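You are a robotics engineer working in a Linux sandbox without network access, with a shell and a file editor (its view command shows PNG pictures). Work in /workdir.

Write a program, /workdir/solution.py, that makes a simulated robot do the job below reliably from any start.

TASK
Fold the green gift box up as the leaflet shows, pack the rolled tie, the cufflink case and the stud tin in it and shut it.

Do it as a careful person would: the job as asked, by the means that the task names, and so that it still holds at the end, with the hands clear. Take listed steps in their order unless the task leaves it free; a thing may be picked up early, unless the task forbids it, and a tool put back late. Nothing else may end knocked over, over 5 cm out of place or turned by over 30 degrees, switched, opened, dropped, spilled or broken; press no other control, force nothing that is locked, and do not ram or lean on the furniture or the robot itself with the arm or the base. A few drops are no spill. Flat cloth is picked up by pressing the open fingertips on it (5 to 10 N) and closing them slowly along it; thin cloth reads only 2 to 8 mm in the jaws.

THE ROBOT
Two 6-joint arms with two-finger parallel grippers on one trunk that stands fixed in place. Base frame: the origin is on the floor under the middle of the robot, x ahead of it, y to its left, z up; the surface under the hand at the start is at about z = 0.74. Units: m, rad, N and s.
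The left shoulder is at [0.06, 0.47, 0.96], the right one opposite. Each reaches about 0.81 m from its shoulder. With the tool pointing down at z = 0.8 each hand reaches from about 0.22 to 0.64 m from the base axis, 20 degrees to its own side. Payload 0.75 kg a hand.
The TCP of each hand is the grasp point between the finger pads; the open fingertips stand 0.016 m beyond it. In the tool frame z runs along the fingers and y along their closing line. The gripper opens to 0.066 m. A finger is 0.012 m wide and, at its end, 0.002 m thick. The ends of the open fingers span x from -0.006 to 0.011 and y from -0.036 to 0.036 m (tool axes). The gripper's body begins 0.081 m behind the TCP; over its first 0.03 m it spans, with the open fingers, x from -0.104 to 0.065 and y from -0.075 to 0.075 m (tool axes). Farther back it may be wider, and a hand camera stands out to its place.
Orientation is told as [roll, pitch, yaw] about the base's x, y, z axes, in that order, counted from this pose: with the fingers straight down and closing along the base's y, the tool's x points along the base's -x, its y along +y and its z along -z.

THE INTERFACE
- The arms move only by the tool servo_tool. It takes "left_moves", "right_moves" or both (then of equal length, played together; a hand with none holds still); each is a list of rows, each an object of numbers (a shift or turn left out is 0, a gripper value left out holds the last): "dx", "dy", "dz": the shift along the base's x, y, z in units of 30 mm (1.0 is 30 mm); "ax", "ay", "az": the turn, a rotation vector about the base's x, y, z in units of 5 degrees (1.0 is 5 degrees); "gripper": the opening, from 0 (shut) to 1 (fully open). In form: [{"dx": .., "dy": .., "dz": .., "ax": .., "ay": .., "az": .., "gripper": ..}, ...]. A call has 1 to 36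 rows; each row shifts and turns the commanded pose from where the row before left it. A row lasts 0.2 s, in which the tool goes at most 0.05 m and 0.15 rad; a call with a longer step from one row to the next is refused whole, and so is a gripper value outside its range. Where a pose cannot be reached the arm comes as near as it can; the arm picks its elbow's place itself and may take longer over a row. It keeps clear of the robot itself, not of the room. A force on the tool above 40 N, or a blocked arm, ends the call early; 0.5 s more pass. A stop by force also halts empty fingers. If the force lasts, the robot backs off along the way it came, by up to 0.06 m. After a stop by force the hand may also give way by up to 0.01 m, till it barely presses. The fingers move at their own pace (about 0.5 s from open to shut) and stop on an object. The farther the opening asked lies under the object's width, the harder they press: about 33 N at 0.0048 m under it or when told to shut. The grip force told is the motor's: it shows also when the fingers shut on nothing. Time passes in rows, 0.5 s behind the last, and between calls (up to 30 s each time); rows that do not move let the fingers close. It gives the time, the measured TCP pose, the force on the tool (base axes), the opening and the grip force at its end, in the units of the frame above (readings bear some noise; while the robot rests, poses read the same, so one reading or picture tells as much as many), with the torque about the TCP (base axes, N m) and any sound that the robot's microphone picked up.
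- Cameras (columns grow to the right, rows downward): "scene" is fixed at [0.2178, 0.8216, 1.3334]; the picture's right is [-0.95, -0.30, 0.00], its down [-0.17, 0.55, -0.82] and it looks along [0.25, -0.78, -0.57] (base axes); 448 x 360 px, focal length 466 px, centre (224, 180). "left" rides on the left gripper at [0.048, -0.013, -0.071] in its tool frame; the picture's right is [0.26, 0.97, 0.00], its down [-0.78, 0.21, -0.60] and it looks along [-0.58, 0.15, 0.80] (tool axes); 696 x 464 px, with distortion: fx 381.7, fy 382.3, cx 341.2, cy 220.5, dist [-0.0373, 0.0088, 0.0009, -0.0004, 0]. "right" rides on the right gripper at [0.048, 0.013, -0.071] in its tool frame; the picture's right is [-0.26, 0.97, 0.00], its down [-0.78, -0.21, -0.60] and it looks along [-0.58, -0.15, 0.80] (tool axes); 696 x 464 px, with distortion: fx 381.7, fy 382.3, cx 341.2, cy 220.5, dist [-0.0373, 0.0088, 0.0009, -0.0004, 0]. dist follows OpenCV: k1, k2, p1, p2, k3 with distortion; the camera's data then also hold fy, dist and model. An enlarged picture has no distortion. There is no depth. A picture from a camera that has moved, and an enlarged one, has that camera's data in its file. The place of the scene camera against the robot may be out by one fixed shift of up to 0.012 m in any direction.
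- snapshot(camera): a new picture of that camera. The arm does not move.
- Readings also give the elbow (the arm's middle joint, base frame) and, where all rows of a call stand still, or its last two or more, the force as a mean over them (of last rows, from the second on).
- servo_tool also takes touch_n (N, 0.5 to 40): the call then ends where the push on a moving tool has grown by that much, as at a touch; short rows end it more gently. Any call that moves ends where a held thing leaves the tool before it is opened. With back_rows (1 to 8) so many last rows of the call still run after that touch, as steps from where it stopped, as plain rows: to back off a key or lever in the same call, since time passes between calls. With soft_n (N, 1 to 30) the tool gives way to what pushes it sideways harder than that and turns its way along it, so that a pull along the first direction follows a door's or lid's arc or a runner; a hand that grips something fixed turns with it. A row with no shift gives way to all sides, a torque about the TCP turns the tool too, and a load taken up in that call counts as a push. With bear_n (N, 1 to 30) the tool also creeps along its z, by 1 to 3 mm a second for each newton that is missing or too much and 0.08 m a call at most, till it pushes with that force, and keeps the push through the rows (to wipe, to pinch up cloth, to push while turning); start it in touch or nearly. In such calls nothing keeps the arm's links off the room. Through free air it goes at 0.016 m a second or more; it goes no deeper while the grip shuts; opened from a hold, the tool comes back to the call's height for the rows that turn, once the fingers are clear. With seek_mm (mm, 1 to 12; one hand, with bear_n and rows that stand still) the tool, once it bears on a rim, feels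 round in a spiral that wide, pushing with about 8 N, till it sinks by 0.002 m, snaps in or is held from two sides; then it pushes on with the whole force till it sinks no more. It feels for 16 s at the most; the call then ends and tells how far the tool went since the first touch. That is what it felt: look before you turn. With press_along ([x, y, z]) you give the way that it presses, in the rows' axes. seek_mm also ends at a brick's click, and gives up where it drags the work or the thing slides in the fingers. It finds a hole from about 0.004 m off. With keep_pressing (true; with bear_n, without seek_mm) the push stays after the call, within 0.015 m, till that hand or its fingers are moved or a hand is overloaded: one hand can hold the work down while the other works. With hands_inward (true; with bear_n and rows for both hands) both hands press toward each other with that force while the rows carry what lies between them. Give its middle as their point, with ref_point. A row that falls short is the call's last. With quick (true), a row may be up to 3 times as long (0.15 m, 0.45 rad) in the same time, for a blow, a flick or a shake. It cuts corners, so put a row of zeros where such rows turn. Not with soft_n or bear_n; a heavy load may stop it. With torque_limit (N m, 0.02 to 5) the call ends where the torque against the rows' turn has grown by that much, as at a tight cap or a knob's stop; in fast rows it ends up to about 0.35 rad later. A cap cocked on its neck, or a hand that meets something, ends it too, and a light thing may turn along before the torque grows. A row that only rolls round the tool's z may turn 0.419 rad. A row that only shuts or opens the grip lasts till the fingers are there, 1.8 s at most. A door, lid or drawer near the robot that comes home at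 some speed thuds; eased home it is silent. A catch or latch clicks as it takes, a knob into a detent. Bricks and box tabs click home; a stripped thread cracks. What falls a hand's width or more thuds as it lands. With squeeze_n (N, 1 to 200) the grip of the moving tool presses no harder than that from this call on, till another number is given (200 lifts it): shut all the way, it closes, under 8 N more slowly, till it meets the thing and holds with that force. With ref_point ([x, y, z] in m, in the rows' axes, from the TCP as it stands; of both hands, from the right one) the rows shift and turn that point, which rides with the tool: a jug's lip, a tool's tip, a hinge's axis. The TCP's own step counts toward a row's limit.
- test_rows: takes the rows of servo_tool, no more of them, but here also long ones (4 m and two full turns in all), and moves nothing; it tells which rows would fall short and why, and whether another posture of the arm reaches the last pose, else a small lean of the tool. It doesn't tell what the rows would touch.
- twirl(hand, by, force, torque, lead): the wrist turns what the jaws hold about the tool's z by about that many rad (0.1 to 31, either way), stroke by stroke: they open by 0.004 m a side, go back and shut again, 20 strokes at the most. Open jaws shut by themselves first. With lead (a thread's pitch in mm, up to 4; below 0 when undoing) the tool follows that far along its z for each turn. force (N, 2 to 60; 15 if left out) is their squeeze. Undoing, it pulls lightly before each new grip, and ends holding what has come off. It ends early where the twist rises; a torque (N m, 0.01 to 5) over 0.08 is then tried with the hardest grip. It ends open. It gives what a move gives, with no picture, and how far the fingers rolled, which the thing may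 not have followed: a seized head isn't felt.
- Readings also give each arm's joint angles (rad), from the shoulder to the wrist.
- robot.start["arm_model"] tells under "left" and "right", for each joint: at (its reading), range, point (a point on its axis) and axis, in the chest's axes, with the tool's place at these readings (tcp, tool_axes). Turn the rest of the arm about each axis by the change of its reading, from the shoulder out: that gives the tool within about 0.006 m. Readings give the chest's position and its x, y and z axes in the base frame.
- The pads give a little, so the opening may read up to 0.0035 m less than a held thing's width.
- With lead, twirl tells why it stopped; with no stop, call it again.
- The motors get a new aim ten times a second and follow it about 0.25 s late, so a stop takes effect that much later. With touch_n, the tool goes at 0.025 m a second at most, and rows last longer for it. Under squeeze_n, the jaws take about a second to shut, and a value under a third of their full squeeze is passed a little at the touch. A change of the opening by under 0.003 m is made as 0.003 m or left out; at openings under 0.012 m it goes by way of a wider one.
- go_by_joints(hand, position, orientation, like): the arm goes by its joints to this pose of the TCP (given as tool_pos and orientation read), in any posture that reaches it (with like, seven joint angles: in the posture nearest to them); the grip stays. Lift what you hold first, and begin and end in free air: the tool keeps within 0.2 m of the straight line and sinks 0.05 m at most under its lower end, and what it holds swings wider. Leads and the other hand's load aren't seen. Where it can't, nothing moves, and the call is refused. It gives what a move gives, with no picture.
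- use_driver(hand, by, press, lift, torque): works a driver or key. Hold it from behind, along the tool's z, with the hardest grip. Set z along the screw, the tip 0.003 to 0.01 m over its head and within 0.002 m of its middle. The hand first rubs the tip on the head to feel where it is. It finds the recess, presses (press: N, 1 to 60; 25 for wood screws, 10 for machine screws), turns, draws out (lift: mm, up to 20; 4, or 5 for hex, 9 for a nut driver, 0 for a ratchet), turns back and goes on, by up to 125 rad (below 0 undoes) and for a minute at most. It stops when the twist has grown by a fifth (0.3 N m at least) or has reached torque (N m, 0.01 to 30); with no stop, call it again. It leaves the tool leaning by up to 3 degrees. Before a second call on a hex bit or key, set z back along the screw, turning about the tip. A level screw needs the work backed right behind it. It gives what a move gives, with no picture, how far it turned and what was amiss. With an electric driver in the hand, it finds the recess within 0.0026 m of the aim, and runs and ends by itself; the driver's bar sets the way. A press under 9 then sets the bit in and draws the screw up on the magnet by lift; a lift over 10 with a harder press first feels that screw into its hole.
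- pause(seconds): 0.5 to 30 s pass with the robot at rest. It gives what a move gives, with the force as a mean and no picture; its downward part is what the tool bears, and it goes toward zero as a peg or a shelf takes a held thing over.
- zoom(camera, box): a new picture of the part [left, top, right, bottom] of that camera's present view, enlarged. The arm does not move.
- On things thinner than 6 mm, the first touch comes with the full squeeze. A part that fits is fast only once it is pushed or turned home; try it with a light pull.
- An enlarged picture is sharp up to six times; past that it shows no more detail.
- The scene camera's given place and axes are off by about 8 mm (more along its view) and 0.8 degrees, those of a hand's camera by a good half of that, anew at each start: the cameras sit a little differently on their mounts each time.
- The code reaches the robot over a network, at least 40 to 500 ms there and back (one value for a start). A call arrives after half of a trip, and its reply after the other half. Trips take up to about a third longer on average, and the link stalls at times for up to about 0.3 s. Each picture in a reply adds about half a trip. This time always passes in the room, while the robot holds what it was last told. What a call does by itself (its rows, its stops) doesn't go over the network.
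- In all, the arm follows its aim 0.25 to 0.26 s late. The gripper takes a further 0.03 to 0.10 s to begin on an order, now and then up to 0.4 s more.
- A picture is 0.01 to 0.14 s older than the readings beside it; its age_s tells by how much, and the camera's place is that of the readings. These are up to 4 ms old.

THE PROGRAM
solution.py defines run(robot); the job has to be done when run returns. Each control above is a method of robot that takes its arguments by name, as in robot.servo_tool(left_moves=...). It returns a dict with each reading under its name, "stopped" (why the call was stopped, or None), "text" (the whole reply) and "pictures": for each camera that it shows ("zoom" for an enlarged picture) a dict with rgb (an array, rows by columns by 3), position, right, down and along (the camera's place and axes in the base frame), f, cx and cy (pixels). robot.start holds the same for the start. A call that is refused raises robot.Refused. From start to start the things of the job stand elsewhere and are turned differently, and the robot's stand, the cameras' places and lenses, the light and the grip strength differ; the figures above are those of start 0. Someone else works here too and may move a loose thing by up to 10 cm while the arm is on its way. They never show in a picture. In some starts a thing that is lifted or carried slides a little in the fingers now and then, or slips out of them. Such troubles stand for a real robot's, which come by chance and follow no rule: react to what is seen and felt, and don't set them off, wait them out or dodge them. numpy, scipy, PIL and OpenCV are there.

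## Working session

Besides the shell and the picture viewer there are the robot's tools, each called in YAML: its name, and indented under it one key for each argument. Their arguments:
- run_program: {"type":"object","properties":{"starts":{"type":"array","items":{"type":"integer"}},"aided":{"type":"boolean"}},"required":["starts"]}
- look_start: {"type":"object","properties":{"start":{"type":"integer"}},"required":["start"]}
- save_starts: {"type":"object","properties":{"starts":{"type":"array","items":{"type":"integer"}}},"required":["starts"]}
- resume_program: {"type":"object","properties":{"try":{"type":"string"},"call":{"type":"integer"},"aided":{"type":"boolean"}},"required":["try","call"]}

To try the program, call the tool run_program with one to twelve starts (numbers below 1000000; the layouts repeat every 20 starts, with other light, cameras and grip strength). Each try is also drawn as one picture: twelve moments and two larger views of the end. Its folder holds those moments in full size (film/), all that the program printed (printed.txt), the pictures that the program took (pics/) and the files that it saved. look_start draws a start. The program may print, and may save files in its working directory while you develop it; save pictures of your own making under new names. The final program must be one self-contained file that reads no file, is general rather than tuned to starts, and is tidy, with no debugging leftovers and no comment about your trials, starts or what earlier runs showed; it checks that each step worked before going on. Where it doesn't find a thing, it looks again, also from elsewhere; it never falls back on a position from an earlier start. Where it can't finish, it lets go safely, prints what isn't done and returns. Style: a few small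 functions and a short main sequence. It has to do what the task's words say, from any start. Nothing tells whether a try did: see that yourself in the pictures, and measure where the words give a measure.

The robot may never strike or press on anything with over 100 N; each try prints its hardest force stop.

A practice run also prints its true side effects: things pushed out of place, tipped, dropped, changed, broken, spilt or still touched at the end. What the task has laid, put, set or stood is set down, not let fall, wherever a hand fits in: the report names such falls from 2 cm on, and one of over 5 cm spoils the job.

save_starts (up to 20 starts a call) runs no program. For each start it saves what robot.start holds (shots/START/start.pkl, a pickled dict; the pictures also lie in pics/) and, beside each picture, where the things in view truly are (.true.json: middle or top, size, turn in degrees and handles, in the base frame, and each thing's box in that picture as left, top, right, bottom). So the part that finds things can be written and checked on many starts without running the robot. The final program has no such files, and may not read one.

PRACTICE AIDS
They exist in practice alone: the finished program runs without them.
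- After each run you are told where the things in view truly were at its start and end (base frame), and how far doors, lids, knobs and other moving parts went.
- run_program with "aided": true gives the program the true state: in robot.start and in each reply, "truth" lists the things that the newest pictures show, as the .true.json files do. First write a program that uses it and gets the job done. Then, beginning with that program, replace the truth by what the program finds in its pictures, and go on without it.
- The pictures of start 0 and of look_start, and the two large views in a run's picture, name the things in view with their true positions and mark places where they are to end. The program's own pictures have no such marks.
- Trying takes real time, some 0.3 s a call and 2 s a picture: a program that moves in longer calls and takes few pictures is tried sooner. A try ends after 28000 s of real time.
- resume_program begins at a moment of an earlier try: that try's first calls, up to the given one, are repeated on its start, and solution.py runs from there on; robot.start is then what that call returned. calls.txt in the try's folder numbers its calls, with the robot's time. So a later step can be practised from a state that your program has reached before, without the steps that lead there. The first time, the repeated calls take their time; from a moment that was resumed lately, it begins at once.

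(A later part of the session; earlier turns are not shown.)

```bash
cd /workdir && f(){ awk -v a=$2 -v b=$3 '$1+0>=a && $1+0<=b' runs/070_start$1/fine.txt | sed 's/  */ /g; s/\[ /[/g; s/fe+=.*//' | cut -c1-150; echo; }; f 3 122 127; f 3 195 200; f 6 112 117; f 12 184 189; f 3 321 326;  f 12 201 222; f 3 452 458
```

```text
 122 l [137.3 53.5 0.5] [73.3 52.8 6.6] w 64.3 F [-19.7 20. 19.9] | [338. 55. 1.] 
 123 l [136.7 53.6 0.5] [71. 52.9 6.1] w 65.9 F [19. -7.4 6.1] | [332. 54. 1.] 
 124 l [136.6 53. 3.4] [74.2 53.2 3.4] w 62.4 F [14.8 -7.5 14. ] | [325. 54. 1.] s+=3
 125 l [136.3 52.9 3.4] [74.2 53.1 3.4] w 62.1 F [9.3 -0.2 13.5] | [325. 54. 1.] s+=3
 126 l [93. 53.6 9.5] [78. 53.8 4.1] w 16.0 F [1.2 -2.6 4.7] | [327. 53. 1.] 
 127 l [81.5 54.9 3.5] [81.5 54.9 3.5] w 0.0 F [-12.9 8.2 11. ] | [342. 49. 1.] 

 195 l [137.7 55.8 0.4] [74.3 55.6 6.2] w 63.7 F [-18.6 19.9 20.7] | [340. 52. 3.] 
 196 l [136.5 55.6 0.7] [70.9 54.8 6.6] w 65.9 F [16.6 -7.6 6.9] | [335. 51. 3.] 
 197 l [136.2 55.4 3.1] [73.8 55.1 3.4] w 62.4 F [14.5 -7.3 12.8] | [328. 50. 3.] s+=4
 198 l [135.9 55.4 3.1] [73.8 55.2 3.3] w 62.1 F [14.3 -6.8 12.5] | [328. 50. 3.] s+=4
 199 l [109.6 54.6 16.1] [75.9 55.2 4. ] w 35.8 F [3. -2.9 12.4] | [325. 49. 3.] s+=5
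 200 l [85.7 54.2 3.5] [79.6 54.4 3.2] w 6.1 F [-8.6 5. 12.1] | [344. 46. 4.] s+=5

 112 l [143.6 63.5 -0.4] [79.5 62.1 5.9] w 64.4 F [-19.5 18.2 18.2] | [330. 45. -1.] 
 113 l [138.5 61.9 -0.3] [72.8 60.2 5.9] w 66.0 F [17.8 -7. 7.2] | [325. 44. -1.] 
 114 l [138.8 61.5 2.2] [78.7 60.9 2.6] w 60.1 F [15.6 -6.9 14.6] | [317. 44. -1.] s+=3
 115 l [138.7 61.7 2.1] [78.6 61.1 2.5] w 60.1 F [-2.4 9. 22.6] | [317. 44. -1.] s+=3
 116 l [106.8 61.1 12.1] [82.9 61.2 3.5] w 25.4 F [4.1 -3.7 9.8] | [317. 43. -1.] s+=4
 117 l [84.5 62.2 2.7] [84.5 62.2 2.7] w 0.0 F [-12.3 9.1 13.7] | [334. 40. -1.] s+=4

 184 l [145. 59.6 0.6] [81.1 58.1 6.8] w 64.2 F [-19. 19.1 20.8] | [324. 54. 0.] 
 185 l [144.2 58.5 0.8] [78.5 57. 6.8] w 66.0 F [17.6 -6.1 6.2] | [319. 54. 0.] 
 186 l [143.9 58.5 3.3] [85.4 57.9 3.5] w 58.5 F [14.6 -7.2 14.7] | [311. 53. 0.] s+=3
 187 l [143.6 58.3 3.3] [85.4 57.7 3.6] w 58.2 F [-3.8 10. 24.2] | [311. 53. 0.] s+=3
 188 l [106.2 57.6 10.3] [88.6 57.7 4. ] w 18.7 F [1.6 -2.4 4.6] | [312. 52. 0.] s+=5
 189 l [90.3 58.7 3.1] [90.3 58.7 3.1] w 0.0 F [-14.5 8.1 14. ] | [328. 48. 0.] s+=5

 321 r [-149.5 -59. -0.7] [-83.8 -59.4 5.1] w 65.9 F [-10.7 -18.2 17.3] | [396. 61. 7.] s-=1 s+=79 
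 322 r [-144.1 -57.8 -0.9] [-78.5 -58.5 4.6] w 65.9 F [-13. -9.5 12. ] | [402. 63. 8.] s+=79 
 323 r [-143.9 -56.9 1.8] [-81.8 -59. 1.8] w 62.1 F [-8.2 -1.3 20.6] | [408. 64. 8.] s-=4 s+=79 
 324 r [-143.6 -56.8 2. ] [-81.8 -58.8 1.7] w 61.8 F [-11.5 -5.5 20.5] | [408. 64. 8.] s-=4 s+=79 
 325 r [-123.7 -56.7 16.4] [-85.7 -58.9 2.3] w 40.6 F [-9.6 -6.2 13.9] | [410. 65. 9.] s-=7 s+=79 
 326 r [-105.5 -59.4 3.6] [-88.9 -59.8 2.4] w 16.6 F [12. 10.9 4.2] | [399. 60. 7.] s-=7 s+=78 

 201 l [150.7 62.8 108.6] [85.3 62.3 114.9] w 65.8 F [-9.5 9.4 0.2] | [313. 50. 1.] s+=5
 202 l [150.5 64.9 6.9] [84.8 64. 10.9] w 65.8 F [3.4 -2.1 3.1] | [313. 50. 1.] s+=5
 203 r [-8.4 -63.3 113.5] [-8.4 -63.3 113.5] w 0.0 F [3.1 4.1 3.5] | [313. 50. 1.] s+=5
 204 r [-5.7 -60.3 13.1] [-5.7 -60.3 13.1] w 0.0 F [-4.3 -7.6 4.8] | [313. 50. 1.] s+=5
 205 r [-7. -61.6 6.7] [-7. -61.6 6.7] w 0.0 F [1.5 -1. 27.7] | [313. 50. 1.] s+=5
 206 r [-6.9 -61.6 6.6] [-6.9 -61.6 6.6] w 0.0 F [-1.2 -3. 22.9] | [313. 50. 1.] s+=5
 207 l [150.4 60. 0.5] [84.7 59.2 3.6] w 65.8 F [-9.1 10.3 4.1] | [313. 50. 1.] s+=5
 208 l [143.1 57.2 0.6] [77.2 57.4 4.3] w 66.0 F [19. -11.8 0.3] | [313. 50. 2.] s+=5
 209 l [143.1 56.9 4.6] [77.4 58.7 9.9] w 66.0 F [18.1 -10.1 -6.2] | [309. 51. 4.] s+=10
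 210 l [140.7 57.3 12.1] [74.9 58.9 17.2] w 66.0 F [18.2 -8.7 -7.2] | [309. 51. 4.] s+=19
 211 l [139.8 56. 17.9] [74.1 58.6 23. ] w 66.0 F [17.6 -9.3 -8.5] | [307. 52. 5.] s+=26
 212 l [135.8 57.1 24.5] [70.1 59.5 29.5] w 66.0 F [18.1 -7.4 -5.5] | [306. 52. 5.] s+=35
 213 l [131.8 57. 29.4] [66. 59.2 33.8] w 66.0 F [18.4 -7.6 -2.9] | [306. 52. 5.] s+=43
 214 l [124.5 56.3 35.9] [58.6 59. 39.5] w 66.0 F [16.8 -8.2 -0.2] | [306. 52. 5.] s+=56
 215 l [106.4 52.9 36.7] [40.7 56.6 40.4] w 66.0 F [12.6 -9.7 -1.4] | [306. 52. 5.] s+=79
 216 l [95.7 52.9 37.4] [29.9 57.1 41.1] w 66.0 F [13. -12.2 -2.4] | [306. 52. 5.] s+=94
 217 l [86.7 52.9 35.4] [20.9 57. 38.9] w 66.0 F [10.9 -11.4 0.7] | [306. 52. 5.] s+=109
 218 l [73.7 53.1 26.7] [8. 57. 31.2] w 66.0 F [5.6 -3.5 8.4] | [306. 52. 5.] s+=135
 219 l [71. 53.1 22.4] [5.2 56.6 26.5] w 66.0 F [9.3 -5.2 17.5] | [306. 52. 5.] s+=143 
 220 l [69. 53. 19.3] [3.6 56.3 22.5] w 65.5 F [4.8 -3.3 27.3] | [306. 52. 5.] s+=150 
 221 l [115.2 52.3 60.9] [49.6 56.4 64.6] w 65.8 F [-9.7 10.8 0.4] | [306. 52. 5.] s+=80 
 222 l [116.3 51. 109.5] [50.8 55.2 113.6] w 65.8 F [-1.7 1.8 -6.3] | [306. 52. 5.] s+=80 

 452 l [-5. 178.2 13. ] [-5. 178.2 13. ] w 0.0 F [-6.4 4.5 3.9] | [343. 4. 3.] s-=76 s+=75 fe-=80 
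 453 l [-6. 181. 6.9] [-6. 181. 6.9] w 0.0 F [-7.5 6. 32.6] | [343. 4. 3.] s-=76 s+=75 fe-=80 
 454 l [-6. 181. 6.8] [-6. 181. 6.8] w 0.0 F [-5.6 6.2 26.6] | [343. 4. 3.] s-=76 s+=75 fe-=80 
 455 r [101.7 -116.9 25.7] [64.9 -116.2 25.8] w 36.8 F [6.1 4.1 -6.2] | [343. 4. 3.] s-=76 s+=75 fe-=80 
 456 r [70.7 -50.5 35.6] [76.1 -48.4 35.3] w 5.8 F [-15.3 -14.2 1. ] | [343. 4. 3.] s-=76 s+=77 fe-=80 
 457 r [62.2 -59.7 29. ] [65.8 -56.6 28.8] w 4.8 F [-5. -6. -0.5] | [343. 4. 3.] s-=76 s+=80 fe-=80 
 458 l [-4.8 180.2 112.6] [-4.8 180.2 112.6] w 0.0 F [-0.4 -0.5 -7.3] | [343. 5. 3.] s-=76 s+=80 fe-=80 
```

```bash
cd /workdir; wc -l dev/src/*.py; cat dev/src/a_head.py dev/src/b_arms.py
```

```text
   53 dev/src/a_head.py
  159 dev/src/b_arms.py
   99 dev/src/c_card.py
  193 dev/src/d_sight.py
   44 dev/src/e_things.py
  148 dev/src/f_job.py
  115 dev/src/g_things.py
  134 dev/src/h_creases.py
  128 dev/src/i_walls.py
  130 dev/src/j_lid.py
   21 dev/src/z_main.py
 1224 total
"""Folds the gift box as its leaflet shows, packs the three things and shuts the lid.

Lengths are in mm, angles in degrees unless they are joint angles. The box's own frame has its origin under the
middle of the floor panel, u along the front wall and v toward the lid; '+' and '-' name the sides by their u.
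"""
from collections import namedtuple
from contextlib import suppress

import cv2
import numpy as np
from scipy.spatial.transform import Rotation

X, Y, UP = np.eye(3)
TABLE = 740.0
THICK = 3.0
OPEN = 66.0
TIP = 16.0


class Trouble(Exception):
    pass


def unit(vector):
    return np.asarray(vector, float) / np.linalg.norm(vector)


def turn(vector):
    x, y, z = vector
    angle = (x * x + y * y + z * z) ** 0.5 + 1e-12
    K = np.array([[0, -z, y], [z, 0, -x], [-y, x, 0]]) / angle
    return np.eye(3) + np.sin(angle) * K + (1 - np.cos(angle)) * K @ K


def turn_of(R):
    return Rotation.from_matrix(R).as_rotvec()


def about(axis, angle):
    return turn(axis * np.radians(angle))


def sin(angle):
    return np.sin(np.radians(angle))


def cos(angle):
    return np.cos(np.radians(angle))


def bearing(a, b):
    """The turn about the upright that takes the direction a to b."""
    return np.degrees(np.arctan2(a[0] * b[1] - a[1] * b[0], a[0] * b[0] + a[1] * b[1]))
# ---------------------------------------------------------------- the arms

LIVE = [0, 1, 3, 4, 5, 6]
TRAIL = np.radians([0.2, 1.0, 0.5, 0.3, 0.28, 0.28])
STIFFNESS = np.array([158.0, 200.0, 320.0, 63.0, 110.0, 30.0])
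DOWN = np.diag([-1.0, 1.0, -1.0])
EXACT = np.zeros(11)


def hand(closing, way=Y, lean=0):
    """The tool's axes with the fingers pointing down and closing along a level line, then leant toward way."""
    return about(np.cross(UP, way), lean) @ np.c_[np.cross(UP, closing), closing, -UP]


def tips(R, point, opening, finger=0):
    """The waypoint that puts one fingertip (finger -1 or 1), or the middle between the two, at a point."""
    return R, point - R @ [0, finger * opening / 2, TIP], opening


class Arm:
    def __init__(self, side, start):
        model, chest = start['arm_model'][side], np.array(start['chest position'])
        self.side, self.sign = side, 1 if side == 'left' else -1
        self.home, self.range = np.array(model['at'])[LIVE], np.array(model['range'])[LIVE]
        self.points = (np.array(model['point'])[LIVE] + chest) * 1000
        self.axes = np.array(model['axis'])[LIVE] / np.linalg.norm(np.array(model['axis'])[LIVE], axis=1)[:, None]
        self.tool = Rotation.from_matrix(np.array(model['tool_axes']).T).as_matrix(), (np.array(model['tcp']) + chest) * 1000
        self.errors = EXACT
        self.read(start)
        self.grip = OPEN
        self.let_be()

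    def let_be(self):
        self.goal, self.aim, self.sense, self.load = self.q, self.q, np.zeros(6), np.zeros(6)

    def chain(self, q, errors=EXACT):
        """The tool's pose and the joints' points and axes; errors are the joints' offsets, the base's tilt and its shift."""
        R, points, axes = turn([*errors[6:8], 0]), [], []
        t = self.points[1] - R @ self.points[1] + errors[8:]
        for point, axis, angle in zip(self.points, self.axes, q + errors[:6] - self.home):
            points.append(R @ point + t)
            axes.append(R @ axis)
            Q = turn(axis * angle)
            R, t = R @ Q, t + R @ (point - Q @ point)
        return R @ self.tool[0], R @ self.tool[1] + t, np.array(points), np.array(axes)

    def inverse(self, R, p, q, errors=EXACT):
        for _ in range(40):
            Rq, pq, points, axes = self.chain(q, errors)
            miss = np.r_[(p - pq) / 200, turn_of(R @ Rq.T)]
            if np.abs(miss).max() < 1e-4:
                break
            J = np.c_[np.cross(axes, pq - points) / 200, axes].T
            step = np.linalg.solve(J.T @ J + 1e-4 * np.eye(6), J.T @ miss)
            q = np.clip(q + step / max(1, np.abs(step).max() / 0.4), *self.range.T)
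        return q, np.abs(miss).max() < 1e-3

    def read(self, reply):
        R = Rotation.from_euler('xyz', reply[self.side + '_orientation']).as_matrix() @ DOWN
        self.q = self.inverse(R, 1000 * np.array(reply[self.side + '_tool_pos']), np.array(reply[self.side + '_joint angles'])[LIVE])[0]
        self.width = 1000 * reply[self.side + '_gripper_width']

    def pose(self, q=None):
        return self.chain(self.q if q is None else q, self.errors)[:2]

    def solve(self, R, p, seed):
        q, reached = self.inverse(R, p, seed, self.errors)
        return q if reached else None

    def posture(self, R, p, elbow=32):
        """Joint angles for a pose, whichever way round the wrist has to roll; None where it is out of reach.
        The elbow stays bent, since a stretched arm reads its own friction as a great force."""
        for roll in (0, 2.5, -2.5):
            q = self.solve(R, p, np.r_[self.home[:5], roll])
            if q is not None:
                return q if q[2] > np.radians(elbow) else None

    def inward(self, p):
        return unit((self.points[1] - p) * [1, 1, 0])

    def reaches(self, R, p):
        return self.posture(R, p) is not None

    def near(self, R, p):
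        """The point, drawn toward the shoulder as far as the arm needs."""
        for back in range(0, 250, 10):
            if self.posture(R, p + self.inward(p) * back, elbow=38) is not None:
                return p + self.inward(p) * back
        raise Trouble('a pose is out of reach')


class Rig:
    def __init__(self, robot):
        self.robot = robot
        self.left, self.right = self.arms = [Arm(side, robot.start) for side in ('left', 'right')]
        self.clicks = 0

    def play(self, arm, joints, grips, loads=None, **options):
        """Runs through joint waypoints, leading each joint by what its load and its friction take."""
        rows, before, last = [], arm.q, arm.chain(arm.aim)[:2]
        turned = arm.goal + arm.load
        for arm.goal, arm.grip, arm.load in zip(joints, grips, np.zeros_like(joints) if loads is None else loads):
            q = arm.goal + arm.load
            moved = np.abs(q - turned) > 0.002
            arm.sense, turned = np.where(moved, np.sign(q - turned), arm.sense), np.where(moved, q, turned)
            arm.aim = q + TRAIL * arm.sense
            R, p = arm.chain(arm.aim)[:2]
            step = np.r_[(p - last[1]) / 30, np.degrees(turn_of(R @ last[0].T)) / 5]
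            parts = int(max(np.linalg.norm(step[:3]) / 1.6, np.linalg.norm(step[3:]) / 1.65)) + 1
            rows += [dict(zip(('dx', 'dy', 'dz', 'ax', 'ay', 'az', 'gripper'), map(float, (*step / parts, np.clip(arm.grip / OPEN, 0, 1)))))] * parts
            last = R, p
        for i in range(0, len(rows), 36):
            reply = self.robot.servo_tool(**{arm.side + '_moves': rows[i:i + 36]}, **options)
            self.clicks += reply['text'].count('click')
            for each in self.arms:
                each.read(reply)
                if reply['stopped']:
                    each.let_be()
            if reply['stopped']:
                raise Trouble(reply['stopped'])
        if np.abs(arm.aim - arm.q).max() > 0.3:
            arm.aim = arm.inverse(*last, arm.q)[0]
            arm.goal = arm.aim - TRAIL * arm.sense - arm.load
        elif not arm.load.any():
            arm.aim = np.where((arm.q - before) * arm.sense > 0.006, arm.q + TRAIL * arm.sense, arm.aim)
            arm.goal = arm.aim - TRAIL * arm.sense

    def follow(self, arm, path, pace=8, push=np.zeros(3), finger=0, **options):
        """Moves the tool along straight lines through (R, p, opening) waypoints, pace mm a row,
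        bearing with the force push (N) on the fingertips."""
        joints, grips, loads = [arm.goal], [arm.grip], [arm.load]
        for R, p, grip in path:
            (R0, p0), grip0, load0 = arm.pose(joints[-1]), grips[-1], loads[-1]
            end = arm.solve(R, p, joints[-1])
            if end is None:
                raise Trouble('a pose is out of reach')
            _, _, points, axes = arm.chain(end, arm.errors)
            load = np.cross(axes, p + R @ [0, finger * OPEN / 2, TIP] - points) @ push / 1000 / STIFFNESS
            spin = turn_of(R @ R0.T)
            n = int(max(max(np.linalg.norm(p - p0), 100 * np.linalg.norm(spin), abs(grip - grip0) / 2) / pace, np.abs(load - load0).max() / 0.01)) + 1
            for k in np.arange(1, n + 1) / n:
                joints.append(arm.inverse(turn(spin * k) @ R0, p0 + (p - p0) * k, joints[-1], arm.errors)[0])
                grips.append(grip0 + (grip - grip0) * k)
                loads.append(load0 + (load - load0) * k)
        self.play(arm, joints[1:], grips[1:], loads[1:], **options)

    def clasp(self, arm, grip, rows=4, **options):
        self.play(arm, [arm.goal] * rows, [grip] * rows, [arm.load] * rows, **options)

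    def ease(self, arm):
        """Leaves a push to the joints' friction, so that the motors bear only the push itself."""
        arm.sense = np.zeros(6)
        self.clasp(arm, arm.grip, rows=1)

    def swing(self, arm, R, p, grip):
        """Moves by the joints through free air, to a pose or as near to it as the arm reaches."""
        q = arm.posture(R, arm.near(R, p))
        n = int(np.abs(q - arm.goal).max() / 0.07) + 1
        self.play(arm, np.linspace(arm.goal, q, n + 1)[1:], [grip] * n)
```

```bash
cd /workdir; cat dev/src/c_card.py dev/src/f_job.py
```

```text
# ---------------------------------------------------------------- the card

def mirrored(half):
    return half + [(-u, v) for u, v in half[::-1]]


def blank_panels():
    """name: (parent, a point of the crease, the way from the crease to the free edge, convex outline)"""
    panels = {
        'floor': (None, (0, -81.5), (0, 1), mirrored([(91.5, -81.5), (91.5, 81.5)])),
        'front': ('floor', (0, -81.5), (0, -1), mirrored([(91.5, -129.7), (91.5, -81.5)])),
        'top': ('front', (0, -129.7), (0, -1), mirrored([(88.5, -136.5), (88.5, -129.7)])),
        'inner': ('top', (0, -136.5), (0, -1), mirrored([(85.6, -183.2), (88.5, -136.5)])),
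        'back': ('floor', (0, 81.5), (0, 1), mirrored([(91.5, 81.5), (91.5, 129.5)])),
        'lid': ('back', (0, 129.5), (0, 1), mirrored([(87.5, 129.5), (87.5, 282.8)])),
        'flap': ('lid', (0, 282.8), (0, 1), mirrored([(82, 282.8), (70.3, 322.2)]))}
    for s, n in ((-1, '-'), (1, '+')):
        for name, parent, point, way, outline in (
                ('side', 'floor', (91.5, 0), (1, 0), [(91.5, -80), (139.5, -80), (139.5, 78.3), (91.5, 78.3)]),
                ('front ear', 'side' + n, (0, -78.3), (0, -1),
                 [(94.7, -78.3), (94.7, -138.8), (127.4, -138.8), (137.5, -119), (137.5, -78.3)]),
                ('back ear', 'side' + n, (0, 78.3), (0, 1),
                 [(94.7, 78.3), (94.7, 133), (127.5, 133), (137.5, 113), (137.5, 78.3)]),
                ('wing', 'lid', (86.9, 0), (1, 0),
                 [(86.9, 135), (98.6, 139.1), (110, 150), (119.3, 164.4), (126.8, 179.5), (126.8, 260.6), (86.9, 276)]),
                ('tab', 'inner', (0, -183.2), (0, -1), [(32, -183.2), (34, -186.1), (65, -186.1), (67, -183.2)])):
            panels[name + n] = (parent, (s * point[0], point[1]), (s * way[0], way[1]), [(s * u, v) for u, v in outline])
    return panels


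PANELS = blank_panels()
NAMES = list(PANELS)


def offspring(name):
    """A panel and all that hang on it."""
    return [name] + [each for child in NAMES if PANELS[child][0] == name for each in offspring(child)]


def panel_frames(angles):
    """The turns and shifts that take each panel from its flat place to where the crease angles put it."""
    frames = {None: (np.eye(3), np.zeros(3))}
    for (name, (parent, point, way, _)), angle in zip(PANELS.items(), angles):
        R, hinge = about(np.array([way[1], -way[0], 0]), angle), np.array([*point, THICK / 2])
        frames[name] = frames[parent][0] @ R, frames[parent][0] @ (hinge - R @ hinge) + frames[parent][1]
    return [np.array([frames[name][k] for name in NAMES]) for k in (0, 1)]


def placed(frames, panel, points):
    return np.einsum('nij,nj->ni', frames[0][panel], points) + frames[1][panel]


def slab(name):
    """A panel as the planes that bound it, and which of them are printed green rather than cut."""
    corners = np.array(PANELS[name][3], float)
    ends = np.roll(corners, -1, 0)
    normals = (ends - corners) @ np.array([[0, -1], [1, 0]])
    normals *= (np.sign(((corners - corners.mean(0)) * normals).sum(1)) / np.linalg.norm(normals, axis=1))[:, None]
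    creased = [(np.abs((corners - point) @ way) < 2) & (np.abs((ends - point) @ way) < 2)
               for other, (parent, point, way, _) in PANELS.items() if name in (other, parent) and 'tab' not in other]
    return (np.vstack([np.c_[normals, 0 * normals[:, 0]], UP, -UP]), np.r_[(normals * corners).sum(1), THICK, 0],
            np.r_[np.any(creased + [np.zeros(len(corners), bool)], 0), True, True])


def rim_samples(spacing=5.0):
    """Points along both rims and the middle of every panel's edges: (panel, point, way along the edge)."""
    rows = []
    for i, name in enumerate(NAMES):
        corners = np.array(PANELS[name][3], float)
        for a, b in zip(corners, np.roll(corners, -1, 0)):
            n = int(np.linalg.norm(b - a) / spacing)
            rows += [[i, *(a + (b - a) * (k + 0.5) / n), z, *unit(b - a), 0] for k in range(n) for z in (0, THICK / 2, THICK)]
    rows = np.array(rows)
    return rows[:, 0].astype(int), rows[:, 1:4], rows[:, 4:]


def face_samples(spacing=20):
    """Points spread over the panels: (panel, point)."""
    grid = np.array([(u, v, THICK / 2) for u in range(-130, 131, spacing) for v in range(-175, 320, spacing)])
    panel, spot = np.nonzero([(grid @ normals.T < offsets).all(1) for normals, offsets, _ in SLABS])
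    return panel, grid[spot]


SLABS = [slab(name) for name in NAMES]
RIM_PANEL, RIM_POINT, RIM_ALONG = rim_samples()
FACE_PANEL, FACE_POINT = face_samples()


def cast(frames, origin, rays):
    """How far each ray goes till it meets the card, and whether the card is green there."""
    depth, green = np.full(len(rays), np.inf), np.zeros(len(rays), bool)
    for R, t, (normals, offsets, printed) in zip(*frames, SLABS):
        rate = normals @ R.T @ rays.T + 1e-12
        at = (offsets + 0.1 - normals @ R.T @ (origin - t))[:, None] / rate
        entering = np.where(rate < 0, at, -np.inf)
        near = entering.max(0)
        hit = np.flatnonzero((near < np.where(rate > 0, at, np.inf).min(0)) & (near > 0) & (near < depth))
        depth[hit], green[hit] = near[hit], printed[entering[:, hit].argmax(0)]
    return depth, green
# ---------------------------------------------------------------- moving about and looking

CAMERA = np.array([48, -13, -71])
SIGHTLINE = unit([-0.385, 0.1, 0.95])
CALIBRATION_VIEWS = [(240, 300, 1080, -10), (300, 60, 1080, 40), (440, 70, 1040, -110),
                     (420, 230, 1100, -140), (370, 300, 1000, -90), (270, 170, 1130, -60)]


class Job(Rig):
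    def __init__(self, robot):
        super().__init__(robot)
        self.box = Sight(self.arms)
        self.places = {}
        self.outcomes = ()

    def other(self, arm):
        return self.left if arm is self.right else self.right

    def in_base(self, waypoint):
        return self.box.axes @ waypoint[0], self.box.at(*waypoint[1]), waypoint[2]

    def work(self, arm, *path, push=np.zeros(3), **options):
        """As follow, with the waypoints and the push in the box's frame."""
        self.follow(arm, [self.in_base(waypoint) for waypoint in path], push=self.box.axes @ push, **options)

    def headroom(self):
        return TABLE + max(130, 60 + self.box.rim()[:, 2].max())

    def rise(self, arm):
        """Takes any push off, then lifts the hand clear of the box."""
        R, p = arm.pose()
        if arm.load.any():
            self.play(arm, np.linspace(arm.goal + arm.load, arm.q, 6)[1:], [arm.grip] * 5)
        if p[2] < self.headroom() - 15:
            heights = min(p[2] + 45, self.headroom()), self.headroom()
            self.follow(arm, [(R, arm.near(R, np.r_[p[:2], z]), arm.grip) for z in heights], pace=14)

    def reach(self, arm, R, p, grip):
        """Comes to a pose from above."""
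        self.rise(arm)
        self.swing(arm, R, np.r_[p[:2], max(self.headroom(), p[2])], grip)
        self.follow(arm, [(R, p, grip)], pace=15)

    def approach(self, arm, waypoint):
        self.reach(arm, *self.in_base(waypoint))

    def stand_aside(self, arm):
        self.rise(arm)
        self.swing(arm, DOWN, np.array([300, 400 * arm.sign, 1020]), arm.grip)

    def aim(self, arm, place, spin, target=None):
        """Takes the hand's camera to a place, with the hand upright or turned so as to have a target in free view."""
        mirror = np.array([1, arm.sign, 1])
        R = about(UP, spin) @ DOWN
        if target is not None:
            now, wanted = R @ (SIGHTLINE * mirror), unit(target - place)
            R = turn(unit(np.cross(now, wanted)) * np.arccos(now @ wanted)) @ R
        self.rise(arm)
        self.swing(arm, R, place - R @ (CAMERA * mirror), OPEN)

    def photo(self, arm):
        self.clasp(arm, arm.grip, rows=1)
        return Photo(self.robot.snapshot(camera=arm.side)['pictures'][arm.side], arm)

    def watch(self):
        """Takes both hands away, one to either end of the box, and a picture from each."""
        x, y, _ = self.box.at(0, 0, 0)
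        for arm in sorted(self.arms, key=lambda arm: arm.load.any()):
            self.rise(arm)
        self.aim(self.left, np.array([np.clip(x, 320, 380) + 50, np.clip(y, 0, 140) + 260, 1130]), -100)
        self.aim(self.right, np.array([np.clip(x, 320, 400) - 88, np.clip(y, -80, 55) - 165, 1130]), 70)
        return [self.photo(arm) for arm in self.arms]

    def expect(self, *outcomes):
        """Notes the crease angles that the coming step is likely to leave."""
        self.outcomes = outcomes

    def interpret(self, photos, spans):
        """Fits the box to the pictures, as the last step may have left it and as it was before; gives the best fit."""
        box, before, guesses = self.box, self.box.state, []
        for outcome in *self.outcomes, {}:
            box.state = before.copy()
            for name, angle in outcome.items():
                box[name] = angle
            box.locate(photos, spans)
            box.fit(photos, (16, 10, 6))
            for name in [name for name in NAMES if any(name in outcome for outcome in self.outcomes)] * 2:
                box.search(photos, name)
            share = np.mean(box.fit(photos, (8, 5, 3, 3)))
            guesses.append((box.evidence(photos), share, box.state))
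        box.state = before
        return max(guesses, key=lambda guess: guess[0])

    def look(self):
        """Measures where the box is and how its creases stand, searching farther round where it does not show well."""
        for _ in range(2):
            photos, guesses = self.watch(), []
            for spans in (0, 0, 0), (120, 120, 24), (260, 260, 60):
                guesses.append(self.interpret(photos, spans))
                if guesses[-1][1] > 0.72:
                    break
            _, share, self.box.state = max(guesses, key=lambda guess: guess[0])
            if share > 0.5:
                self.outcomes = ()
                return share
        raise Trouble('the box was lost from sight')

    def calibrate(self):
        """Measures the errors of the arms and of their cameras on the flat blank, seen from many sides."""
        box, pictures = self.box, self.robot.start['pictures']
        photos = [Photo(pictures[arm.side], arm) for arm in self.arms]
        box.state[POSE] = 400, 100, 0
        box.locate(photos + [Photo(pictures['scene'])], (200, 260, 60))
        for _ in range(3):
            for arm in self.arms:
                self.stand_aside(self.other(arm))
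                shift = (box.at(0, 50, 0)[1] - 50) / 2
                for x, y, z, spin in CALIBRATION_VIEWS:
                    self.aim(arm, np.array([x, y * arm.sign + shift, z]), spin * arm.sign, box.at(0, 50 + 50 * arm.sign, 0))
                    photos.append(self.photo(arm))
            before = box.state, box.doubt
            if min(box.fit(photos, (50, 40, 25, 15, 8, 4, 3, 3), calibrate=True)[-12:]) > 0.5:
                return photos
            (box.state, box.doubt), photos = before, []
            box.locate(self.watch(), (200, 260, 60))
        raise Trouble('the flat box was not found')

    def back_off(self):
        """After a move that went wrong: lets go of the card and lifts the hands."""
        for arm in self.arms:
            if arm.grip < arm.width - 2:
                self.clasp(arm, min(OPEN, arm.width + 16))
        for arm in self.arms:
            self.rise(arm)

    def persist(self, what, done, attempt, tries=5):
        """Repeats an attempt, which ends with a look, till the pictures show it done."""
        for _ in range(tries):
            if done():
                return
            try:
                attempt()
            except (Trouble, self.robot.Refused) as trouble:
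                print(f'{what}: {trouble}')
                self.back_off()
                self.look()
        if not done():
            raise Trouble(f'could not {what}')
```

```bash
cd /workdir; cat dev/src/h_creases.py dev/src/i_walls.py
```

```text
# ---------------------------------------------------------------- placing the box and bending its creases

def pin(job, arm, u, v, z=4.5, lean=25, closing=X, force=17):
    """Holds the box down with the shut fingertips, the hand leaning to its own side."""
    R = hand(closing * arm.sign, Y * arm.sign, lean)
    job.approach(arm, tips(R, (u, v, z + 8), 0))
    job.work(arm, tips(R, (u, v, z), 0), pace=3, push=-UP * force, squeeze_n=10)
    job.ease(arm)


def offset(job, place, u, v):
    """How far a point of the box has to go, in the box's frame, for the box to lie at place."""
    return job.box.axes.T @ ([*place[:2], TABLE] + about(UP, place[2]) @ (u, v, 0) - job.box.at(u, v, 0))


def drags(job, place):
    """Ways to draw the blank nearer to a place, the most useful first; drawn by an end, it swivels like a trailer."""
    box, ends, options = job.box, np.array([230, -130]), []
    across, along, _ = np.array([offset(job, place, 0, v) for v in ends]).T
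    for v in [230, 20 if max(box['back ear-'], box['back ear+']) > 20 else 55] + [-130] * int(box['front'] < 5):
        swivel = 0.7 * (v - 65) / ((v - 65) ** 2 + 167 ** 2)
        gain = 1 + swivel * (ends - v)
        shift = np.array([gain @ across / (gain @ gain), along.mean(), 0])
        options.append((np.linalg.norm(across - gain * shift[0]), v, 1.06 * shift, turn(-UP * swivel * shift[0])))
    for _, v, shift, trailing in sorted(options, key=lambda option: option[0]):
        spot = np.array([np.clip(290 - box.at(0, v, 0)[0], 0, 75), v, 4.5])
        for lean in 15, 28:
            for arm in sorted(job.arms, key=lambda arm: -arm.sign * box.at(*spot + shift / 2)[1]):
                R = hand(X * arm.sign, Y * arm.sign, lean)
                path = tips(R, spot, OPEN), tips(trailing @ R, spot + shift, OPEN)
                if all(arm.reaches(*job.in_base(waypoint)[:2]) for waypoint in path):
                    yield arm, path, spot, shift, trailing


def drag(job, place):
    """Presses the open fingertips on the blank and draws it along."""
    for arm, (start, end), spot, shift, trailing in drags(job, place):
        job.approach(arm, (start[0], start[1] + UP * 8, OPEN))
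        job.work(arm, start, pace=3, push=-UP * 18)
        job.work(arm, start, end, push=unit(shift) * 12 - UP * 18)
        job.box.state[POSE] = *job.box.at(*spot + shift / 1.06 - trailing @ spot)[:2], bearing(X, job.box.axes @ trailing @ X)
        return job.look()
    raise Trouble('the box is out of reach')


def slide(job, place):
    """Takes the box by its finished front wall and slides it to place."""
    arm, B = job.right, about(UP, place[2])
    job.approach(arm, tips(hand(Y), (0, -77.5, 34), 30))
    job.clasp(arm, 0, squeeze_n=10)
    job.follow(arm, [tips(B @ hand(Y), [*place[:2], TABLE] + B @ (0, -77.5, 34), 0)], pace=10)
    job.clasp(arm, 30, squeeze_n=30)
    job.box.state[POSE] = place
    job.look()


def bring(job, place, slack=1):
    """Brings the box to the place (x, y, yaw) where the hands have room for the next step."""
    def there():
        u, v, _ = offset(job, place, 0, 0)
        return abs(u) < 6 * slack and abs(v) < 12 * slack and abs(place[2] - job.box.state[POSE][2]) < 3 * slack
    job.persist('bring the box into place', there, lambda: (slide if 'front' in job.box.fixed else drag)(job, place), tries=9)


Crease = namedtuple('Crease', 'name worker place width nick_at sweep_at pin_at pin_lean swept_to rests_at least')
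SIDES = [Crease('side+', 'left', (330, 55, 0), 48, 55, 58, (-10, -60), 32, 165, 82, 74),
         Crease('side-', 'right', (388, 50, 6), 48, -55, -58, (20, 58), 32, 165, 82, 74)]
LID_PARTS = [Crease('wing+', 'left', (345, -80, 0), 39.9, 225, 243, (-10, 155), 36, 172, 95, 89),
             Crease('wing-', 'left', (380, -80, 0), 39.9, 225, 243, (20, 155), 36, 172, 95, 89),
             Crease('flap', 'left', (380, -80, 0), 39.4, 0, 0, (0, 142), 38, 105, 56, 48)]


def crease_frame(job, crease, along):
    """The working arm, a point of the crease, the way out from it, the closing line, and which finger is outermost."""
    arm, (_, point, way, _) = getattr(job, crease.worker), PANELS[crease.name]
    out, closing = np.array([*way, 0]), -X * arm.sign if way[0] else Y
    return arm, np.array([*point, 0]) + np.abs([way[1], way[0], 0]) * along, out, closing, out @ closing


def nick(job, crease):
    """Starts a flat panel: one fingertip presses the card behind the crease, the other pinches the edge and rolls up."""
    arm, hinge, out, closing, outer = crease_frame(job, crease, crease.nick_at)
    bear = -UP * 15 - out * 8.25

    def pose(roll, span, beyond, grip, lift=0):
        inner_tip = hinge + out * (crease.width + beyond - span) + UP * (max(3, -span * sin(roll)) + lift)
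        return *tips(hand(closing, out, -roll), inner_tip, span, -outer)[:2], grip

    job.expect({crease.name: 4})
    job.approach(arm, pose(-5, OPEN, 6, OPEN, lift=8))
    job.work(arm, pose(-5, OPEN, 6, OPEN), pace=3, push=-UP * 8, finger=outer)
    job.work(arm, pose(-5, OPEN, -4, OPEN), pace=2, push=-UP * 8 - out * 8, finger=outer)
    arm.grip = 0
    job.work(arm, pose(0, 64, -8, 0), pace=1.2, push=bear, finger=-outer, squeeze_n=5)
    span = arm.width
    job.work(arm, pose(0, span, -9, 0), pace=30, push=bear, finger=-outer, squeeze_n=14)
    job.work(arm, pose(21, span, -13, 0), pace=3, push=bear, finger=-outer)
    job.work(arm, pose(4, span, -13, 0), pace=6, push=-UP * 8, finger=-outer, squeeze_n=5)
    job.work(arm, pose(4, span, -13, OPEN), pace=40)
    job.work(arm, pose(4, span, -13, OPEN, lift=30), pace=10)
    job.look()


def sweep(job, crease):
    """While the other hand holds the box, one finger's pad takes the panel's edge up and over, past its spring-back."""
    arm, hinge, out, closing, outer = crease_frame(job, crease, crease.sweep_at)
    width, rest, force = crease.width, max(job.box[crease.name], 0), 9 if crease.width > 45 else 11
    pad = lambda beyond, z: tips(hand(closing, out, 3), hinge + out * beyond + UP * z, OPEN, outer)
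    edge, low = width * cos(rest), max(0, width * sin(rest) - 12)
    job.expect({crease.name: crease.rests_at, **{ear: -30 for ear in offspring(crease.name)[1:]}})
    job.approach(arm, pad(edge + 10, low + 8))
    pin(job, job.other(arm), *crease.pin_at, lean=crease.pin_lean)
    job.work(arm, pad(edge + 8, low), pace=3)
    job.work(arm, pad(edge, low), pace=3, push=-out * force, finger=outer)
    for a in [a for a in (20, 30, 40, 50, 60, 75, 90, 105, 120, 135, 150) if rest + 5 < a < crease.swept_to - 5] + [crease.swept_to]:
        if a <= 90:
            spot = width * cos(a) + 1.5 * sin(a), width * sin(a) - np.interp(a, [45, 90], [width * sin(rest) - low, 9])
            push = UP * np.interp(a, [30, 60], [3, 0]) - out * force * np.interp(a, [45, 75], [1, 0.6])
        else:
            spot = (width - 9) * cos(a) + 1.5 * sin(a), (width - 9) * sin(a) + 1.5 - 1.5 * cos(a)
            push = (UP * cos(a) - out * sin(a)) * force * np.interp(a, [130, 150], [0.6, 1.4])
        job.work(arm, pad(*spot), pace=4, push=push, finger=outer)
    job.work(arm, pad(width * cos(min(a, 135)) + 3, width * 0.8), pad(-0.3 * width, width + 8), pad(10, width + 15), pace=7)
    job.look()


def bend(job, crease):
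    def attempt():
        bring(job, crease.place)
        if job.box[crease.name] < 8:
            nick(job, crease)
            bring(job, crease.place, slack=3)
        sweep(job, crease)
    job.persist(f'bend the {crease.name} panel', lambda: job.box[crease.name] > crease.least, attempt, tries=6)
# ---------------------------------------------------------------- the ears and the front wall

MIDWAY = 345, 5, 0


def turn_ear(job, name):
    """Straddles an ear loosely and turns the wrist round its crease, while the other hand holds the box."""
    side, end = 1 if '+' in name else -1, 1 if 'back' in name else -1
    bring(job, MIDWAY if side > 0 else (384, 35, 3), slack=2)
    arm, start = job.left if end > 0 else job.right, max(job.box[name], 0)

    def astride(angle, opening=5, outward=0, z=31):
        along = np.array([-side * sin(angle), end * cos(angle), 0])
        return tips(hand(np.cross(along, UP) * side), along * 36 + (side * (91.5 + outward), end * 78.3, z), opening)

    job.expect({PANELS[name][0]: job.box[PANELS[name][0]], name: 78})
    job.approach(arm, astride(start, 62, 14) if start < 20 else astride(start, 44, 7))
    pin(job, job.other(arm), 0, -160 if end > 0 else 180)
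    job.work(arm, astride(start), pace=6)
    job.work(arm, *[astride(angle) for angle in np.linspace(start, 158, 12)[1:]], pace=12)
    job.work(arm, astride(110), astride(80, 24), astride(80, 24, z=65), pace=12)
    job.look()


def fold_ears(job):
    for name in 'back ear-', 'front ear-', 'back ear+', 'front ear+':
        job.persist(f'turn the {name} in', lambda: job.box[name] > 62, lambda: turn_ear(job, name))


def frontward(angle):
    """The direction of a panel of the front that has been turned up by an angle."""
    return UP * sin(angle) - Y * cos(angle)


FRONT_CREASE = np.array([0, -81.5, 1.5])


def lift_front(job):
    """Sweeps the whole front strip up by its edge, which breaks in the front wall's crease."""
    bring(job, MIDWAY, slack=2)
    arm = job.right
    pad = lambda v, z, lean=3: tips(hand(Y, -Y, lean), (0, v, z), OPEN, -1)
    edge = lambda a, below=0, lean=3: pad(-81.5 - 101.7 * cos(a) - 1.5 * sin(a), 101.7 * sin(a) - below, lean)
    job.expect({'front': 41, 'top': 5})
    job.approach(arm, pad(-190, 8))
    job.work(arm, pad(-190, 0), pace=2, push=-UP * 8, finger=-1)
    job.ease(arm)
    pin(job, job.left, 0, 60, lean=35)
    for top in (19, 45):
        job.work(arm, pad(-190, 0), pace=6, push=-UP * 8, finger=-1)
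        job.work(arm, edge(0), pace=2, push=Y * 12 - UP * 9, finger=-1)
        job.work(arm, *[edge(a) for a in np.linspace(0, top, 5)[1:]], pace=4, push=Y * 12 + UP * 2, finger=-1)
        if top < 45:
            job.work(arm, pad(-192, 22))
    job.work(arm, edge(60, 3, 7), edge(75, 7, 11), edge(95, 10, 15), pace=5, push=Y * 3, finger=-1)
    job.work(arm, edge(60, 8, 25), pad(-175, 75, 32), pace=9)
    job.look()


def break_top(job):
    """Straddles the inner wall and turns it against the front wall, which breaks in the wall top's crease."""
    arm, front, slope = job.right, job.box['front'] + 5, job.box['front'] + job.box['top'] + 8

    def astride(front, slope, opening=5, back=0):
        return tips(hand(Y, -Y, 90 - slope), FRONT_CREASE + 48.2 * frontward(front) + (4 + back) * frontward(slope), opening)

    job.expect({'front': 22, 'top': 37, 'inner': 1})
    job.approach(arm, astride(front, slope, 60, 60))
    pin(job, job.left, 0, 60, lean=35)
    job.work(arm, astride(front, slope, 50), astride(front, slope), pace=7)
    for angles in (22, 85), (12, 104):
        job.work(arm, astride(*angles), pace=6, push=-UP * 6)
    job.work(arm, astride(22, 70), astride(24, 66, 30), astride(24, 66, 40, 60))
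    job.look()


def on_inner_wall(front, top, inner, front_torque=0, top_torque=0):
    """The waypoint at which the leading finger bears on the inner wall, and its push for these torques (N m)."""
    first = FRONT_CREASE + 48.2 * frontward(front)
    second = first + 6.8 * frontward(front + top)
    point = second + 33 * frontward(front + top + inner) + 1.5 * frontward(front + top + inner - 90)
    levers = [np.cross(point - hinge, X)[1:] / 1000 for hinge in (FRONT_CREASE, first if top < 95 else second)]
    opening = np.clip(point[1] + 90, 12, 60) if top + inner > 100 else 56
    return tips(hand(Y), point, opening, 1), np.r_[0, np.linalg.solve(levers, [front_torque, top_torque])]


LOCKED = {'front': 89.5, 'top': 84, 'inner': 95, 'front ear-': 90, 'front ear+': 90}
RAISING = [(50, 42, 2, 0.1, 0.05), (70, 46, 3, 0.17, 0.08), (86, 50, 4, 0.2, 0.1)]
CATCHING = [(87, 62, 6, 0.2, 0.18), (88, 78, 8, 0.2, 0.27)]
TUCKING = [(89, 90, 12, 0.2, 0.3), (90, 97, 22, 0.2, 0.42), (90, 97, 35, 0.2, 0.38), (90, 95, 50, 0.2, 0.33), (90, 95, 68, 0.2, 0.28)]


def lock_front(job):
    """Rolls the wall top and the inner wall over the ears, squeezes them home and presses the tabs into their slots."""
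    arm, box, clicks = job.right, job.box, job.clicks
    job.expect({**LOCKED, 'side-': 88, 'side+': 88}, {'front': 45, 'top': 55, 'inner': 20})
    if box['front'] < 80:
        (R, p, opening), _ = on_inner_wall(box['front'], box['top'], box['inner'])
        job.approach(arm, (R, p - Y * 16, opening))
        pin(job, job.left, 0, 60, lean=35)
        for station in RAISING + CATCHING + RAISING[-1:] + CATCHING + TUCKING:
            waypoint, push = on_inner_wall(*station)
            job.work(arm, waypoint, pace=4, push=push)
        job.clasp(arm, 0, squeeze_n=8)
        job.work(arm, tips(hand(Y), (0, -77, 13), 0), pace=4)
    else:
        job.approach(arm, tips(hand(Y), (0, -77, 13), 40))
    for force in 14, 18, 30, 12, 8, 5, 3:
        job.work(arm, tips(hand(Y), (0, -78, 12), 0), squeeze_n=force)
        job.clasp(arm, 0)
    job.work(arm, tips(hand(Y), (0, -78, 8), 0), pace=2, push=-UP * 12)
    job.clasp(arm, 30, squeeze_n=30)
    for u in 0, -48, 48:
        if job.clicks < clicks + 2:
            job.approach(arm, tips(hand(Y), (u, -77.5, 58), 0))
            job.work(arm, tips(hand(Y), (u, -77.5, 50), 0), pace=2, push=-UP * 14, squeeze_n=10)
    job.look()
    if box['front'] > 80 and job.clicks > clicks:
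        for name, angle in LOCKED.items():
            box[name] = angle
        box.fixed |= set(LOCKED)


def fold_front(job):
    box = job.box
    job.persist('raise the front wall', lambda: box['front'] + box['top'] > 30, lambda: lift_front(job))
    job.persist('bend the wall top', lambda: box['top'] > 25, lambda: break_top(job))
    job.persist('lock the inner wall', lambda: 'front' in box.fixed, lambda: lock_front(job), tries=3)
```

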